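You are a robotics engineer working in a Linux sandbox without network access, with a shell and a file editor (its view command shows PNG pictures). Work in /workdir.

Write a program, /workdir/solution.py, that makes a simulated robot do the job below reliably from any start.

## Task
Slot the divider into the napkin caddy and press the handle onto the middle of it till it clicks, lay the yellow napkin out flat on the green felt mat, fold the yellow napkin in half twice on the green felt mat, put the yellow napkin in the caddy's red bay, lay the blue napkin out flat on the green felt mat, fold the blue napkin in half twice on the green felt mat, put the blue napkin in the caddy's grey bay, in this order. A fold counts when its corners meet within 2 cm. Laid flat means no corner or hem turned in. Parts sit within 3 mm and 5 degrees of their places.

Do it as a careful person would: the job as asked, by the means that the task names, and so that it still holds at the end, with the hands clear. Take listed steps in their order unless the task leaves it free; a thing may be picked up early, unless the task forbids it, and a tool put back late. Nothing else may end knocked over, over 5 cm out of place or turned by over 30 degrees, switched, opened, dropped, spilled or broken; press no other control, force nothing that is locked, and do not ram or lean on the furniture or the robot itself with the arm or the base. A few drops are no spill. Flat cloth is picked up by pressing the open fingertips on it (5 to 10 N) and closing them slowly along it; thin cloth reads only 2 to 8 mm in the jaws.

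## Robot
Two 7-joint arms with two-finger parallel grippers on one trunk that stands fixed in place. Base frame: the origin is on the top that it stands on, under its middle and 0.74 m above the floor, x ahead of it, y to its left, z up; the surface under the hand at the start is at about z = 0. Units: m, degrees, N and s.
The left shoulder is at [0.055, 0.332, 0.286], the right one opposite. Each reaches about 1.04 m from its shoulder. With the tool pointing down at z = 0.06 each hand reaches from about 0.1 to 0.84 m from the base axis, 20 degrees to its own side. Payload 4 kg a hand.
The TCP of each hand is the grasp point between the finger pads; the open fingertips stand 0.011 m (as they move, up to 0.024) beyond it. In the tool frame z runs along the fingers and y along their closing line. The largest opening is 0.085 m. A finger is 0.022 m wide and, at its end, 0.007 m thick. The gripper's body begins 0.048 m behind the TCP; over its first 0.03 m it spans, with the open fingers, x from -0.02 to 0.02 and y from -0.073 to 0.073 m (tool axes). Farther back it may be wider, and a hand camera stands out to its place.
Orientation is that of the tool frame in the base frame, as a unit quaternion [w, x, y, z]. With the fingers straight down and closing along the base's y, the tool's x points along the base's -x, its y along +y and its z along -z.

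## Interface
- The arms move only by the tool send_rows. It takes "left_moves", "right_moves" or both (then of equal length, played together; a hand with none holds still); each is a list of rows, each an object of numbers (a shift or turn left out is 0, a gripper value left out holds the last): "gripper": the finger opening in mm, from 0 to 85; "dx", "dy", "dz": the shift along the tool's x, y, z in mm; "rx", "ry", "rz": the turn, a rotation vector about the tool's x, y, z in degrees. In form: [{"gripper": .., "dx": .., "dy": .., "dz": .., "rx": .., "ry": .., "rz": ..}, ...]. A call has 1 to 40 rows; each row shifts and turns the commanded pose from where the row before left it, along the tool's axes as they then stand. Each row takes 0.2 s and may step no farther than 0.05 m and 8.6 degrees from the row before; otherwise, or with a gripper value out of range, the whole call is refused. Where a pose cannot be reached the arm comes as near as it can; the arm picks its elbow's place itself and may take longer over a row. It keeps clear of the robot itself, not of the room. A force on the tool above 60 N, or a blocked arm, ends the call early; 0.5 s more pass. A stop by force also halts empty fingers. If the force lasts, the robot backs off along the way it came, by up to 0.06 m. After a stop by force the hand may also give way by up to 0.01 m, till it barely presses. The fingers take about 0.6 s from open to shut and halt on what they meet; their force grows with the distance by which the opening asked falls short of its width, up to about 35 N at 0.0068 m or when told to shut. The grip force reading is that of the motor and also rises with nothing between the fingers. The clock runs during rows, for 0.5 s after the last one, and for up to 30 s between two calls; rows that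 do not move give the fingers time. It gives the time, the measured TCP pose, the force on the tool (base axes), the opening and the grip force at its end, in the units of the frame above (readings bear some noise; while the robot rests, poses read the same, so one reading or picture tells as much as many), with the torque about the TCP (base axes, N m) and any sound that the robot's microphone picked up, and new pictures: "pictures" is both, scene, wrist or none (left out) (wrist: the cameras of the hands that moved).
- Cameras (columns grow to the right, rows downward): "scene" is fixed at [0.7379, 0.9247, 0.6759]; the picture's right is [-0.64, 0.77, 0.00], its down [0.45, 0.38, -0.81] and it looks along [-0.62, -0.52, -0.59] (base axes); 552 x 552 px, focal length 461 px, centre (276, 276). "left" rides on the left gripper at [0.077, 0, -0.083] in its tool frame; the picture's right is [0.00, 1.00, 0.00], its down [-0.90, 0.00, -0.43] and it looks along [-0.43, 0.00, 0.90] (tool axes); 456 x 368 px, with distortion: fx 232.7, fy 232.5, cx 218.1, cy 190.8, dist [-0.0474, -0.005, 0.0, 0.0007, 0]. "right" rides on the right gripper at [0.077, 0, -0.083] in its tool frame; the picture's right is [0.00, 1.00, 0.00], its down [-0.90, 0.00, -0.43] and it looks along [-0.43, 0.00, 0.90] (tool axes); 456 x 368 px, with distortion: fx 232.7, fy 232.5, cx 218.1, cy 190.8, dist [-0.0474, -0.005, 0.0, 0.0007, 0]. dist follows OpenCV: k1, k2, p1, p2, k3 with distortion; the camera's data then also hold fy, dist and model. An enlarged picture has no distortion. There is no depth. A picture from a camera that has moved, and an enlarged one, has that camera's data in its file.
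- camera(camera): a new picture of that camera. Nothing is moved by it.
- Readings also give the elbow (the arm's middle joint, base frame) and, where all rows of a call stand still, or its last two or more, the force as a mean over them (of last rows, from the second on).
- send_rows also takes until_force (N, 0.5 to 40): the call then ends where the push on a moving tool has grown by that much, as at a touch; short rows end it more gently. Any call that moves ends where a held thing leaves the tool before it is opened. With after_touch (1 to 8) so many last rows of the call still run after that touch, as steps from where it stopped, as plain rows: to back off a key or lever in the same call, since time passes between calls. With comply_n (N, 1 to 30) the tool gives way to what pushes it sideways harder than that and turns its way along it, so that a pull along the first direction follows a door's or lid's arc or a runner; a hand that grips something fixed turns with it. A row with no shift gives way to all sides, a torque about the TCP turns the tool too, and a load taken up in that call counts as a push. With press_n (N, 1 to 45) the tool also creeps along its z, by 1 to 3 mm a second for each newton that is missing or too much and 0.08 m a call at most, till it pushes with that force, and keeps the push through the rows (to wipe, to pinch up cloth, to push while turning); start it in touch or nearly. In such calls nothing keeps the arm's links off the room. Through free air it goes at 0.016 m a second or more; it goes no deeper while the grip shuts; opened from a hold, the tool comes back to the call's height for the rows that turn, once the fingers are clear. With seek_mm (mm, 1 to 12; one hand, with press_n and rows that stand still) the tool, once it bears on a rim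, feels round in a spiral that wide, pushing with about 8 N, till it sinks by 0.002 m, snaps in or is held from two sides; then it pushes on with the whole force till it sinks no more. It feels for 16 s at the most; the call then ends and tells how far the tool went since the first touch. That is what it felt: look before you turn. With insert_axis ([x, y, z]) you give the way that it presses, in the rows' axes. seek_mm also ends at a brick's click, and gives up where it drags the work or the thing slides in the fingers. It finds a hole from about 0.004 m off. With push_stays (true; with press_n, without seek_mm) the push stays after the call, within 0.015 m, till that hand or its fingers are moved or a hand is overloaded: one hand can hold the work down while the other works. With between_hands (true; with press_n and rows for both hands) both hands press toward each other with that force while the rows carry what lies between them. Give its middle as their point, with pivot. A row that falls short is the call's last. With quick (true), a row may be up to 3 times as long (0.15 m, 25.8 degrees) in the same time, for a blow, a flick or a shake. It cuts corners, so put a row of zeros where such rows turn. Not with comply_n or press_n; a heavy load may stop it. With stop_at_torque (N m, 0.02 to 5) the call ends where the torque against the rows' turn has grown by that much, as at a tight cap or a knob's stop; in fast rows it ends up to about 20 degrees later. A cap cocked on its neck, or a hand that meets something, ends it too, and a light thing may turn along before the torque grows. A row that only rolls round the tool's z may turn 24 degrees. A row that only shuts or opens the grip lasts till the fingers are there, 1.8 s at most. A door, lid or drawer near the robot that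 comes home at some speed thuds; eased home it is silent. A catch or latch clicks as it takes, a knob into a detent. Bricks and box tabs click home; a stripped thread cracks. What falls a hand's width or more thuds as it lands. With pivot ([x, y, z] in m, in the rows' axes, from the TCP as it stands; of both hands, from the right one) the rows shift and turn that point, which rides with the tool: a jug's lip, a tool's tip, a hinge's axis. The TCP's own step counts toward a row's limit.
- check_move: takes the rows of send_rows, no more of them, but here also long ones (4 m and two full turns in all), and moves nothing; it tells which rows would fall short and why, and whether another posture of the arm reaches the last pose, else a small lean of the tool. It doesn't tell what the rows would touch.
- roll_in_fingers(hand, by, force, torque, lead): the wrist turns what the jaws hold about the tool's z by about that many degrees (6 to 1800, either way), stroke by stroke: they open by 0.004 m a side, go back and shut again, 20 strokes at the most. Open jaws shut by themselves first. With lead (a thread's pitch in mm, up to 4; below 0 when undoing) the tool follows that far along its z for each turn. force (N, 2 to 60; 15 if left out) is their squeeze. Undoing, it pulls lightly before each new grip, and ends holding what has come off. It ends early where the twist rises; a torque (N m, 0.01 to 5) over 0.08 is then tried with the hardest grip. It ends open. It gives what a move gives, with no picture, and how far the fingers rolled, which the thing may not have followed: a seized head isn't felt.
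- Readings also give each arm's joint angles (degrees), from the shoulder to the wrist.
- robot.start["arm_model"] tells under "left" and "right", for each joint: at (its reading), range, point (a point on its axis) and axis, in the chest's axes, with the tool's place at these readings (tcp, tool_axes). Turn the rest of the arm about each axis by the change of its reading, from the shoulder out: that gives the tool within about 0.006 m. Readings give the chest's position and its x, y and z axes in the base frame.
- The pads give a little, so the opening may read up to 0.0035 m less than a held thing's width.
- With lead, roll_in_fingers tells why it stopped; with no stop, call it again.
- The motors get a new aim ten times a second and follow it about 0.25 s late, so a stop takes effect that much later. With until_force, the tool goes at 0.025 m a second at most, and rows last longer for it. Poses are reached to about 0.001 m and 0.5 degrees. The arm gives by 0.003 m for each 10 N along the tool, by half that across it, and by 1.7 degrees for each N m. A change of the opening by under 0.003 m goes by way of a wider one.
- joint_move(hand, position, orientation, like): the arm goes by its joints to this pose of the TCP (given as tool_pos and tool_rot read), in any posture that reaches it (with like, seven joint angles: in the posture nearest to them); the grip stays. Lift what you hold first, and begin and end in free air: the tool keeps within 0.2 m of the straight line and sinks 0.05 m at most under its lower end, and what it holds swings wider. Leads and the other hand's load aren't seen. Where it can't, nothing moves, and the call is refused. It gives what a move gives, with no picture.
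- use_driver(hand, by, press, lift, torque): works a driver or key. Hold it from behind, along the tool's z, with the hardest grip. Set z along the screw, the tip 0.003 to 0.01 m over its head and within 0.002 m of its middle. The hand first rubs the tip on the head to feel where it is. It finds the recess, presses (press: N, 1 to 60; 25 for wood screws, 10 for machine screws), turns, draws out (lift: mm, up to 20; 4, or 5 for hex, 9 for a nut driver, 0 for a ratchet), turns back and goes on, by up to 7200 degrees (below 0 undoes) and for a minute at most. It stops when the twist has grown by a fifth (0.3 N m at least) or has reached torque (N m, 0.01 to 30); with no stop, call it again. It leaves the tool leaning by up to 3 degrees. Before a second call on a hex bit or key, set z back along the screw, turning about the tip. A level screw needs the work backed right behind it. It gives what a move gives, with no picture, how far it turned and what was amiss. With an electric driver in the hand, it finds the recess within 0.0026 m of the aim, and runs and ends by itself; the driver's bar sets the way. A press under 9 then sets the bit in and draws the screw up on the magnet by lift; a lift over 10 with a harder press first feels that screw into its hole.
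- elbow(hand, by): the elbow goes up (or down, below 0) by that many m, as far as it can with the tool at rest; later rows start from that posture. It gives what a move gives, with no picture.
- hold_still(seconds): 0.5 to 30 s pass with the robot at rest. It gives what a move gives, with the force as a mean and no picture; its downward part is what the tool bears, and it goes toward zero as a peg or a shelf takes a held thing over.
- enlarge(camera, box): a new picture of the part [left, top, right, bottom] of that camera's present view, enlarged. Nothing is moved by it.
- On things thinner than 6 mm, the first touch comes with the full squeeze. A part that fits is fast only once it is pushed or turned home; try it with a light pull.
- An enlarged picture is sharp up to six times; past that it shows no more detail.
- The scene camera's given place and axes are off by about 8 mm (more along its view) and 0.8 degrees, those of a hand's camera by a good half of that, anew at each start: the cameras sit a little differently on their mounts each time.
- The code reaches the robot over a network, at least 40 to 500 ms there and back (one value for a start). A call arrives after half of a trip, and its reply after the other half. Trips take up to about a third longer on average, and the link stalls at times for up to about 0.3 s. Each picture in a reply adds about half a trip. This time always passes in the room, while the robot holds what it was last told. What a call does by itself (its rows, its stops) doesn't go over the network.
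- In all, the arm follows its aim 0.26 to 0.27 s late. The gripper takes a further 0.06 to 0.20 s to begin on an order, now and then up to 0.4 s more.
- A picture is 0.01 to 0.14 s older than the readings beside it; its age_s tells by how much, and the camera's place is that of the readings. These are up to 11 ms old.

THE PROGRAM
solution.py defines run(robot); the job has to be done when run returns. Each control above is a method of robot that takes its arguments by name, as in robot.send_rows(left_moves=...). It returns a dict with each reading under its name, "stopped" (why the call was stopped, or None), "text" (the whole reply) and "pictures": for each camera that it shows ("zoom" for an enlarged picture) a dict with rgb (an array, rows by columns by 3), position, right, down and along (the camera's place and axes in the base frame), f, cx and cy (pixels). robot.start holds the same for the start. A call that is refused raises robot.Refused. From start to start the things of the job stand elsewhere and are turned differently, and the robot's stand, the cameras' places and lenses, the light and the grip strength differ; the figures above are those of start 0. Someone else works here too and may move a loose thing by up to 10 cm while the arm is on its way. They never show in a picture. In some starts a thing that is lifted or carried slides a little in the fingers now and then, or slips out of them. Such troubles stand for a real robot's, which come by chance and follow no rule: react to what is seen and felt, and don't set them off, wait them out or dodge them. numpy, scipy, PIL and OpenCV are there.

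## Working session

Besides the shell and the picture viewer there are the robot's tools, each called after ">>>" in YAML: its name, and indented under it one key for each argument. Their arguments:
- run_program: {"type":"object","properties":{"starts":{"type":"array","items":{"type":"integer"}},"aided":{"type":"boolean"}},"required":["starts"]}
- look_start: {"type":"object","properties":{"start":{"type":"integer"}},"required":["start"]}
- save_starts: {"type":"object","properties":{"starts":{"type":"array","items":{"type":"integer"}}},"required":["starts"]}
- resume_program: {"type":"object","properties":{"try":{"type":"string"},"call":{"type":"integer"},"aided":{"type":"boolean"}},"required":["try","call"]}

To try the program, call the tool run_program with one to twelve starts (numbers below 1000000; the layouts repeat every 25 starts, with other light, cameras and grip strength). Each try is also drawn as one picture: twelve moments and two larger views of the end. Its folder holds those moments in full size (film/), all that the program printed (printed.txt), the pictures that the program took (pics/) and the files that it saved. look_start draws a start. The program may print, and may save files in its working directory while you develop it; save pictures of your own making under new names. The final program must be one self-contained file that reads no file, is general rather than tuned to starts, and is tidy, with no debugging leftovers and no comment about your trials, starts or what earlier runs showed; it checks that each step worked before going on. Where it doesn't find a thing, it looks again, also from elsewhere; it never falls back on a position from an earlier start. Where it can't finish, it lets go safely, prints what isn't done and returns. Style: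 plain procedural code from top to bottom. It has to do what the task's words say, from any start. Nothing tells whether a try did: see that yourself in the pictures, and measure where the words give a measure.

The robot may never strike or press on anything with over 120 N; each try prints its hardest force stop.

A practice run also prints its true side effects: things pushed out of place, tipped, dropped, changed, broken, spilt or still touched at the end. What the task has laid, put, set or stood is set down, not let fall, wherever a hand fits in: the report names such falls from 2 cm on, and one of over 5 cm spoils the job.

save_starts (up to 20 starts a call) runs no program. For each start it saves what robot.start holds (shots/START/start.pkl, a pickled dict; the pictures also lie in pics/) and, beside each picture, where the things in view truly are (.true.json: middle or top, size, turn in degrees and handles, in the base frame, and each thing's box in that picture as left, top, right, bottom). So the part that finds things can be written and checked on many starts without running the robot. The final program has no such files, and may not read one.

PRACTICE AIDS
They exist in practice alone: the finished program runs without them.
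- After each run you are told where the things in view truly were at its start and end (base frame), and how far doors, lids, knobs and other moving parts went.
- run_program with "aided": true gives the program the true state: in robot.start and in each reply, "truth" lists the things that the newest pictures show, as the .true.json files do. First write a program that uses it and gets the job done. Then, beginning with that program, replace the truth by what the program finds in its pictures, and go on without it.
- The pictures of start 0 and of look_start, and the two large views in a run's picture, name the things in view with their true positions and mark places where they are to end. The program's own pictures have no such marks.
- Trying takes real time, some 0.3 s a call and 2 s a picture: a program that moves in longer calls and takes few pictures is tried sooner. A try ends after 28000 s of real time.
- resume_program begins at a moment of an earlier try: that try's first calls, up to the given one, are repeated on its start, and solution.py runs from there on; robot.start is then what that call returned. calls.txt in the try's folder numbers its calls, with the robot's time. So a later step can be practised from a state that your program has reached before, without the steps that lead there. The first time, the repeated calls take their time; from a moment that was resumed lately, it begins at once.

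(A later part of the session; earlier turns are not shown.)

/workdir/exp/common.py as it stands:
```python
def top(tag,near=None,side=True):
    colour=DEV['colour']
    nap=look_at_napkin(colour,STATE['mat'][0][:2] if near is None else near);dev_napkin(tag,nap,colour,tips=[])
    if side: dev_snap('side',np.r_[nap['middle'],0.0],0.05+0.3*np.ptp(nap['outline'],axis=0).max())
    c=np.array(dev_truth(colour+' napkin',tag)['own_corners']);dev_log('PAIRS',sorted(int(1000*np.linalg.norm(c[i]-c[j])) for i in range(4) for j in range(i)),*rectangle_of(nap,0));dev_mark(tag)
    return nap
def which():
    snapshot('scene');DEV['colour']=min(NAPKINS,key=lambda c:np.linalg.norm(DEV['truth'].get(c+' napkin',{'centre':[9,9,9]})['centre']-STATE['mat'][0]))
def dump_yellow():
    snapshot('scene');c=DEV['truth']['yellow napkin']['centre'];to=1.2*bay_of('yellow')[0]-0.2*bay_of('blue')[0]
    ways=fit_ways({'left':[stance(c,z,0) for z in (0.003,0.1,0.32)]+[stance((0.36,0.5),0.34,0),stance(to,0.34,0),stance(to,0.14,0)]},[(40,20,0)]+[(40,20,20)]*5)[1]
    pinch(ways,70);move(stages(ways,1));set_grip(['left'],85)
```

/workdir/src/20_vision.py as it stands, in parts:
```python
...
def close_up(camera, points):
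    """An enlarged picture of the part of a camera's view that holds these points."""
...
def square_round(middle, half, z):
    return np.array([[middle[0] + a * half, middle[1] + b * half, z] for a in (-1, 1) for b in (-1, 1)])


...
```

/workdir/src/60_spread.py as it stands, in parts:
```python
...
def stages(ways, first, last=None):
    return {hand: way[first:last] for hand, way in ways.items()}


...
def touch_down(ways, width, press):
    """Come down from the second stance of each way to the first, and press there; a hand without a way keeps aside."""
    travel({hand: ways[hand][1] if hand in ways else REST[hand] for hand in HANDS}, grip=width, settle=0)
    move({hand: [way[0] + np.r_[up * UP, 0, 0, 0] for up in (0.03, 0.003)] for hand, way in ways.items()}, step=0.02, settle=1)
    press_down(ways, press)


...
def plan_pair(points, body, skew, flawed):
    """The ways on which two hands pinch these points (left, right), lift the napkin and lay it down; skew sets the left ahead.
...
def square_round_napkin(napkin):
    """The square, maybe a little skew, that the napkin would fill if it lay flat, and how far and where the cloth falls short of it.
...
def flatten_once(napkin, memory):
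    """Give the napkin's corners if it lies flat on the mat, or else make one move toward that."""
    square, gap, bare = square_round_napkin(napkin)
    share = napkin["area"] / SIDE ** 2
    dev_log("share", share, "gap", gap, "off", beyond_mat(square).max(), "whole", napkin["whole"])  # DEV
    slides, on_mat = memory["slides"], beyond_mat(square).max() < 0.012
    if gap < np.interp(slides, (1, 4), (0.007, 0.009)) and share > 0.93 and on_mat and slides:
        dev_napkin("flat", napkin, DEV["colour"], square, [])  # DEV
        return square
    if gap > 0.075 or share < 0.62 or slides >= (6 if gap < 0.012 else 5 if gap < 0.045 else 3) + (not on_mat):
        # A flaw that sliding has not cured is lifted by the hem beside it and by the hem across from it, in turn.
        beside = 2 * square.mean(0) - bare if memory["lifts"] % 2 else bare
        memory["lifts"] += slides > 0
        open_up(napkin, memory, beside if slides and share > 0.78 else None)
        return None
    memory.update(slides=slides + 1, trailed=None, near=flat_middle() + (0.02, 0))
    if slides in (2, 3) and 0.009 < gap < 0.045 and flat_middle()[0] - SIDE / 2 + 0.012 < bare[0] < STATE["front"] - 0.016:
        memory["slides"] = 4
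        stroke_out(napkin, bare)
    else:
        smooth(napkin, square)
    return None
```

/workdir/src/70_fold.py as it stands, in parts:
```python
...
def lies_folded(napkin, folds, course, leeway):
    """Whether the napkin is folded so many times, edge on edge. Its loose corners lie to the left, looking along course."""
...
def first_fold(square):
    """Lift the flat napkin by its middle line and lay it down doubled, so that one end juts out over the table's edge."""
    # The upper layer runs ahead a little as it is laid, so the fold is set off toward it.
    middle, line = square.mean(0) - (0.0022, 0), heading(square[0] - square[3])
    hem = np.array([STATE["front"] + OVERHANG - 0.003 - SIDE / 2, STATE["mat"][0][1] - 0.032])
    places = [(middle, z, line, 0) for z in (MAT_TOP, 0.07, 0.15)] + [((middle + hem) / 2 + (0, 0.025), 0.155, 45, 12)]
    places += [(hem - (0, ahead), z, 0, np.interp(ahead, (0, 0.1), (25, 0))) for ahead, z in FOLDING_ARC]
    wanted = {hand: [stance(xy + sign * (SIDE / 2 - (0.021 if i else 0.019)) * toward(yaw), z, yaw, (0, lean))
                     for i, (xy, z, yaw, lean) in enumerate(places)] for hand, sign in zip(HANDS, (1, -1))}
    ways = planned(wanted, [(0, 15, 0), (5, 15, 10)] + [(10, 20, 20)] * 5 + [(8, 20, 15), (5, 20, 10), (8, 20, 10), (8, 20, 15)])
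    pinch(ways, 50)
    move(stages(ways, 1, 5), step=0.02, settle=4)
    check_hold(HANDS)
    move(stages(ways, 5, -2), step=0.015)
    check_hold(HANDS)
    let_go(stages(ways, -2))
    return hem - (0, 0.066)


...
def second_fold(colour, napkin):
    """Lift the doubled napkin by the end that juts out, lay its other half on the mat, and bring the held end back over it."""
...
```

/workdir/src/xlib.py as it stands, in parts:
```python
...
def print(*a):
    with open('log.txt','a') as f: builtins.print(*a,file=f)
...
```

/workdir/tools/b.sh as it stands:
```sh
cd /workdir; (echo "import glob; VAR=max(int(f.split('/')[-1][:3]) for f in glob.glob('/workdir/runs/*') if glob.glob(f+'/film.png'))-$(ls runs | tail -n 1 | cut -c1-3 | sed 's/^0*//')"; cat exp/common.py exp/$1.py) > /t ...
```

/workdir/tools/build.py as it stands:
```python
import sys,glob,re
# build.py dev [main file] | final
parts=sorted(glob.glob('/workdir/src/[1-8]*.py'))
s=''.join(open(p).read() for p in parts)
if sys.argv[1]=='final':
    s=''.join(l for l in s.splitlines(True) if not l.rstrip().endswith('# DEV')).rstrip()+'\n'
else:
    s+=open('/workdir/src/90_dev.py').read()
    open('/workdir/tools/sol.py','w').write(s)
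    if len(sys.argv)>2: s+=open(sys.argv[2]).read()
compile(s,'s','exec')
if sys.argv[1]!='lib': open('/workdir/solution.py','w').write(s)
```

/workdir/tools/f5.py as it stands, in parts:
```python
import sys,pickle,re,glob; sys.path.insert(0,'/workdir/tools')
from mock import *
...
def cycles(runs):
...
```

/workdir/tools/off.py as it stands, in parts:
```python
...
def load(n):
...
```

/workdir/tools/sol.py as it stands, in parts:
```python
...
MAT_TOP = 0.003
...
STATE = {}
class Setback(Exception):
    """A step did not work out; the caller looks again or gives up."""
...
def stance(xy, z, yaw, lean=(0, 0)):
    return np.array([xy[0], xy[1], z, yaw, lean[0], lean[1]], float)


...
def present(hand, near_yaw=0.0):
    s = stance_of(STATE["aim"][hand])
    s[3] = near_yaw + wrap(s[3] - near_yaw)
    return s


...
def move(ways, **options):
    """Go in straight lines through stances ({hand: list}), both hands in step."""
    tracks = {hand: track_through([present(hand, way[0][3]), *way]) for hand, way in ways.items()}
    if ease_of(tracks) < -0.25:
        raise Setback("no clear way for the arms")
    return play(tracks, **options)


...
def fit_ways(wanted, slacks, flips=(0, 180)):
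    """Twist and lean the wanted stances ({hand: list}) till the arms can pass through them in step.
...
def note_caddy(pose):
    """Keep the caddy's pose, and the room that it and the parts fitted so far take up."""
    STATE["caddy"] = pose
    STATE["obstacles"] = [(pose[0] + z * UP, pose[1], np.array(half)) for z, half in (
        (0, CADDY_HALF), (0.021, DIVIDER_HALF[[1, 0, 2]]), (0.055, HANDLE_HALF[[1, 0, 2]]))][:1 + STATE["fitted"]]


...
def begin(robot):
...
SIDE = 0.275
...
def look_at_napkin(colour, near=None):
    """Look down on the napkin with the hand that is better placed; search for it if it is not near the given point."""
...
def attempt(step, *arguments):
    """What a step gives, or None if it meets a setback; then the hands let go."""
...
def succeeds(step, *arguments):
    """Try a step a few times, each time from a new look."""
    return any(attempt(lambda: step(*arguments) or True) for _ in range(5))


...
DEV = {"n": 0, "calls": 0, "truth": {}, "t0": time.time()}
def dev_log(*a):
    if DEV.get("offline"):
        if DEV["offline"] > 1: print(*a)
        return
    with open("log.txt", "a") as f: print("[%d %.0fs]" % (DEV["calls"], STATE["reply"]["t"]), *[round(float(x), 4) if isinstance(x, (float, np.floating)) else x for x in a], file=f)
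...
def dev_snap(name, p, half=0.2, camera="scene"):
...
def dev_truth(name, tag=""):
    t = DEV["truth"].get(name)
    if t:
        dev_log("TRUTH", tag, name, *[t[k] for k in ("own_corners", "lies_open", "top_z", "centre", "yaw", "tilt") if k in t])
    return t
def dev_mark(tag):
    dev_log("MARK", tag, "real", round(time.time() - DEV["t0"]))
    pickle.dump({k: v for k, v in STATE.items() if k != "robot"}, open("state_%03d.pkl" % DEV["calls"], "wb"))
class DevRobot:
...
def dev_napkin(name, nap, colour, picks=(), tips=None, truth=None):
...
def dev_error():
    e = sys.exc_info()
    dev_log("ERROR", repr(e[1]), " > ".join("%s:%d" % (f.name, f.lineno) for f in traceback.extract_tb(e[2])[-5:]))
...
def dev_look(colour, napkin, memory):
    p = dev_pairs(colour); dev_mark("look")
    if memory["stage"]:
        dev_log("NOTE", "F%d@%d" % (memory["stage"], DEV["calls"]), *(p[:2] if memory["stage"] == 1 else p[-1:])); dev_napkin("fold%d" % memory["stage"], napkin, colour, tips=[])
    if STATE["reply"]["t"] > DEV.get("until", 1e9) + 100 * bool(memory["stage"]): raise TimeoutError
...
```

```bash
cd /workdir; cat tools/ed.py; python3 - <<'E'
import sys; sys.path.insert(0,'/workdir/tools')
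s=open('src/60_spread.py').read().replace("(1, 4), (0.007, 0.009)","(1, 4), (0.008, 0.009)");open('src/60_spread.py','w').write(s)
s=open('src/70_fold.py').read().replace("(0.0022, 0)","(0.0037, 0)");open('src/70_fold.py','w').write(s)
E
cat > exp/j.py <<'E'
_flat=flatten_once
def flatten_once(napkin,memory):
    square,gap,_=square_round_napkin(napkin)
    if napkin['area']>0.88*SIDE**2:
        dev_log('CURL',DEV['calls']);close_up('scene',square_round(square[1]+(0.04,-0.04),0.1,0))
    return _flat(napkin,memory)
def offsets(o):
    c=np.array(DEV['truth']['yellow napkin']['own_corners'])[o];L,R=(c[0]-c[1])[:2],(c[3]-c[2])[:2]
    dev_log('NOTE','J',*(1000*np.r_[L,R]).round().astype(int),'bot',*(1000*np.r_[c[1,:2],c[2,:2]]).round().astype(int),'z',*(1000*c[:,2]).astype(int));return L,R,c
def run(robot):
    robot=DevRobot(robot);DEV['cap']=900;begin(robot);k=int(robot.start['pictures']['scene']['rgb'].sum())
    try:
        succeeds(survey);STATE['fitted']=2;note_caddy(STATE['caddy'])
        m={"stage": 0, "near": None, "trailed": None, "tried": [], "slides": 0, "lifts": 0, "rounds": 0}
        for _ in range(40):
            attempt(advance,'yellow',m)
            if m['stage']==1: break
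        o=DEV['order'];nap=look_at_napkin('yellow',m['near']);dev_look('yellow',nap,m)
        for j in range(3):
            L,R,c=offsets(o);press=(2,4)[(j+k)%2];width=(0,45)[k//2%2]
            if R[0]>5: hand,at,d='right',c[3,:2]+(0.03+width/2000,-0.024),np.array([0.002,0])-R
            else: hand,at,d='left',np.array([STATE['front']-0.068-width/2000,c[0,1]-0.024]),np.array([0.002-max(L[0],R[0]) if L[0]<0.008 else 0,0.002-L[1]])
            if np.linalg.norm(d)<0.004: break
            def jog():
                cost,ways=min((fit_ways({hand:[stance(p,z,90) for p,z in ((at,MAT_TOP),(at,0.06),(at+d,MAT_TOP),(at+d,0.06))]},[(20,8,4)]*4),),key=lambda p:p[0])
                dev_log('NOTE','jog',hand[0],*(1000*d).round().astype(int),'p%d w%d c%d'%(press,width,min(cost,999)))
                if ways is None: raise Setback('reach')
                touch_down(ways,width,press);w=ways[hand]
                move({hand:[present(hand,w[0][3])+w[2]-w[0]]},step=0.003,press_n=press,settle=2)
                dev_snap('jog',np.r_[nap['middle'],0],0.15);offsets(o)
                move(stages(ways,3),step=0.02,settle=0)
            attempt(jog);nap=look_at_napkin('yellow',m['near']);dev_napkin('jogged',nap,'yellow',tips=[]);dev_truth('yellow napkin','JOGGED');dev_mark('jogged')
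        offsets(o);lies_folded(nap,1,0,0);m['stage']=2;near=second_fold('yellow',nap);nap=look_at_napkin('yellow',near);dev_look('yellow',nap,m);lies_folded(nap,2,0,0)
    except Exception: dev_error()
_ff=first_fold
def first_fold(square):
    c=np.array(DEV['truth']['yellow napkin']['own_corners']);k=np.argsort(-c[:,1]);L,R=(sorted(p,key=lambda k:c[k,0]) for p in (k[:2],k[2:]));DEV['order']=[L[0],L[1],R[1],R[0]]
    return _ff(square)
E
python3 tools/build.py lib; cat > /tmp/t8.py <<'E'
import sys; sys.path.insert(0,'/workdir/tools')
from f5 import *
seen=set()
for c in cycles(['095']):
    if 'F1' not in c: continue
    STATE.update(pickle.load(open(c['r']+'/state_%03d.pkl'%c['F1'][0],'rb')));key=tuple((STATE['mat'][0][:2]*40).round())
    if key in seen: continue
    seen.add(key);f=c['F1'][1]/1000;print(key,end=' ')
    for w in (0,0.022):
      for hand,at in (('right',f[3,:2]+(0.03+w,-0.024)),('left',f[3,:2]+(0.06+w,-0.024)),('left',(STATE['front']-0.068-w,f[0,1]-0.024))):
        cost,ways=fit_ways({hand:[stance(at,z,90) for z in (MAT_TOP,0.06)]},[(20,8,4)]*2);print(hand,'%.1f'%cost,ways and ways[hand][0][3:].round(),end=' ')
    q=c['flat'][1][:,:2]/1000;m=q.mean(0);g=m+(q-m)*0.85
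    print('\n  -y hem',[round(plan_pair(g[p],m,0,False)[0],1) for p in ([2,3],[3,2])],'+y hem',[round(plan_pair(g[p],m,0,False)[0],1) for p in ([0,1],[1,0])])
E
python3 /tmp/t8.py; sed -n 109,150p src/20_vision.py; bash tools/b.sh j
```

```text
def sub(f,*pairs):
    s=open(f).read()
    for a,b in zip(pairs[::2],pairs[1::2]):
        assert s.count(a)==1,(f,a,s.count(a))
        s=s.replace(a,b)
    open(f,'w').write(s)
def between(f,a,b,new):
    s=open(f).read();i=s.index(a);j=s.index(b,i);open(f,'w').write(s[:i]+new+s[j:])
(np.float64(10.0), np.float64(15.0)) right 0.0 [90.  0.  0.] left 5.4 [90. -5.  0.] left 0.0 [90.  0.  0.] right 0.0 [90.  0.  0.] left 1.9 [90. -3.  0.] left 0.1 [90.  0.  0.] 
  -y hem [np.float64(16.5), np.float64(31.1)] +y hem [np.float64(inf), np.float64(inf)]
(np.float64(8.0), np.float64(17.0)) right 5.3 [70. -4. -2.] left 25.4 [ 50. -16.  -7.] left 0.5 [90. -3.  0.] right 0.1 [90.  0.  0.] left 15.5 [ 70. -12.  -9.] left 0.7 [90. -3.  0.] 
  -y hem [np.float64(33.0), np.float64(33.3)] +y hem [np.float64(inf), np.float64(inf)]
(np.float64(10.0), np.float64(17.0)) right 1.5 [90.  0.  6.] left 3.4 [90. -5. -3.] left 0.0 [90.  0.  0.] right 2.1 [90.  0.  6.] left 1.2 [90. -3. -3.] left 0.1 [90.  0.  0.] 
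  -y hem [np.float64(22.6), np.float64(33.1)] +y hem [np.float64(inf), np.float64(inf)]
def snapshot(camera):
    view = view_of(STATE["robot"].camera(camera=camera)["pictures"][camera], camera)
    dev_view(view)  # DEV
    return view


def close_up(camera, points):
    """An enlarged picture of the part of a camera's view that holds these points."""
    lens = STATE["lens"][camera]
    if camera in HANDS:
        pos, rot = measured(camera)
        lens = dict(lens, given_pos=pos + rot @ CAMERA_AT, given_axes=CAMERA_AXES @ rot.T)
    lens["pos"], lens["axes"] = mounted(lens, STATE["mount"][camera])
    size = np.array(lens["rgb"].shape[1::-1])
    pixels = project(lens, np.reshape(points, (-1, 3)))
    low = np.clip(pixels.min(0), 0, size - 40)
    high = np.clip(pixels.max(0), low + 40, size)
    box = [int(v) for v in (*low, *high)]
    view = view_of(STATE["robot"].enlarge(camera=camera, box=box)["pictures"]["zoom"], camera)
    dev_view(view)  # DEV
    return view


def square_round(middle, half, z):
    return np.array([[middle[0] + a * half, middle[1] + b * half, z] for a in (-1, 1) for b in (-1, 1)])


def viewpoint(hand, target, height, yaw=None, other=None):
    """A stance from which the hand's camera looks down on a point from about this height, past its fingers."""
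    stances, costs = [], []
    for heading_ in range(-180, 180, 15):
        for slant, side in [(0, 0)] + [(s, a) for s in (8, 16, 26, 38) for a in range(0, 360, 45)]:
            s = stance((0, 0), 0, heading_, 11 * toward(heading_) + slant * toward(side))
            stances.append(s)
            costs.append(slant / 12 + (0 if yaw is None else abs(wrap(heading_ - yaw)) / 20))
    stances = np.array(stances)
    pos, rot = pose_of(stances)
    sight = rot @ [-np.sin(np.radians(11)), 0, np.cos(np.radians(11))]
    stances[:, :3] = np.r_[target[:2], 0] - height * sight - (pos + rot @ CAMERA_AT)
    return easiest(hand, stances, np.where(stances[:, 2] > 0.09, costs, np.inf), other)


09:30:10
```

```bash
cd /workdir; sed -i 's/if R\[0\]>5:/if R[0]>0.005:/' exp/j.py; bash tools/b.sh j
```

```text
09:30:15
```

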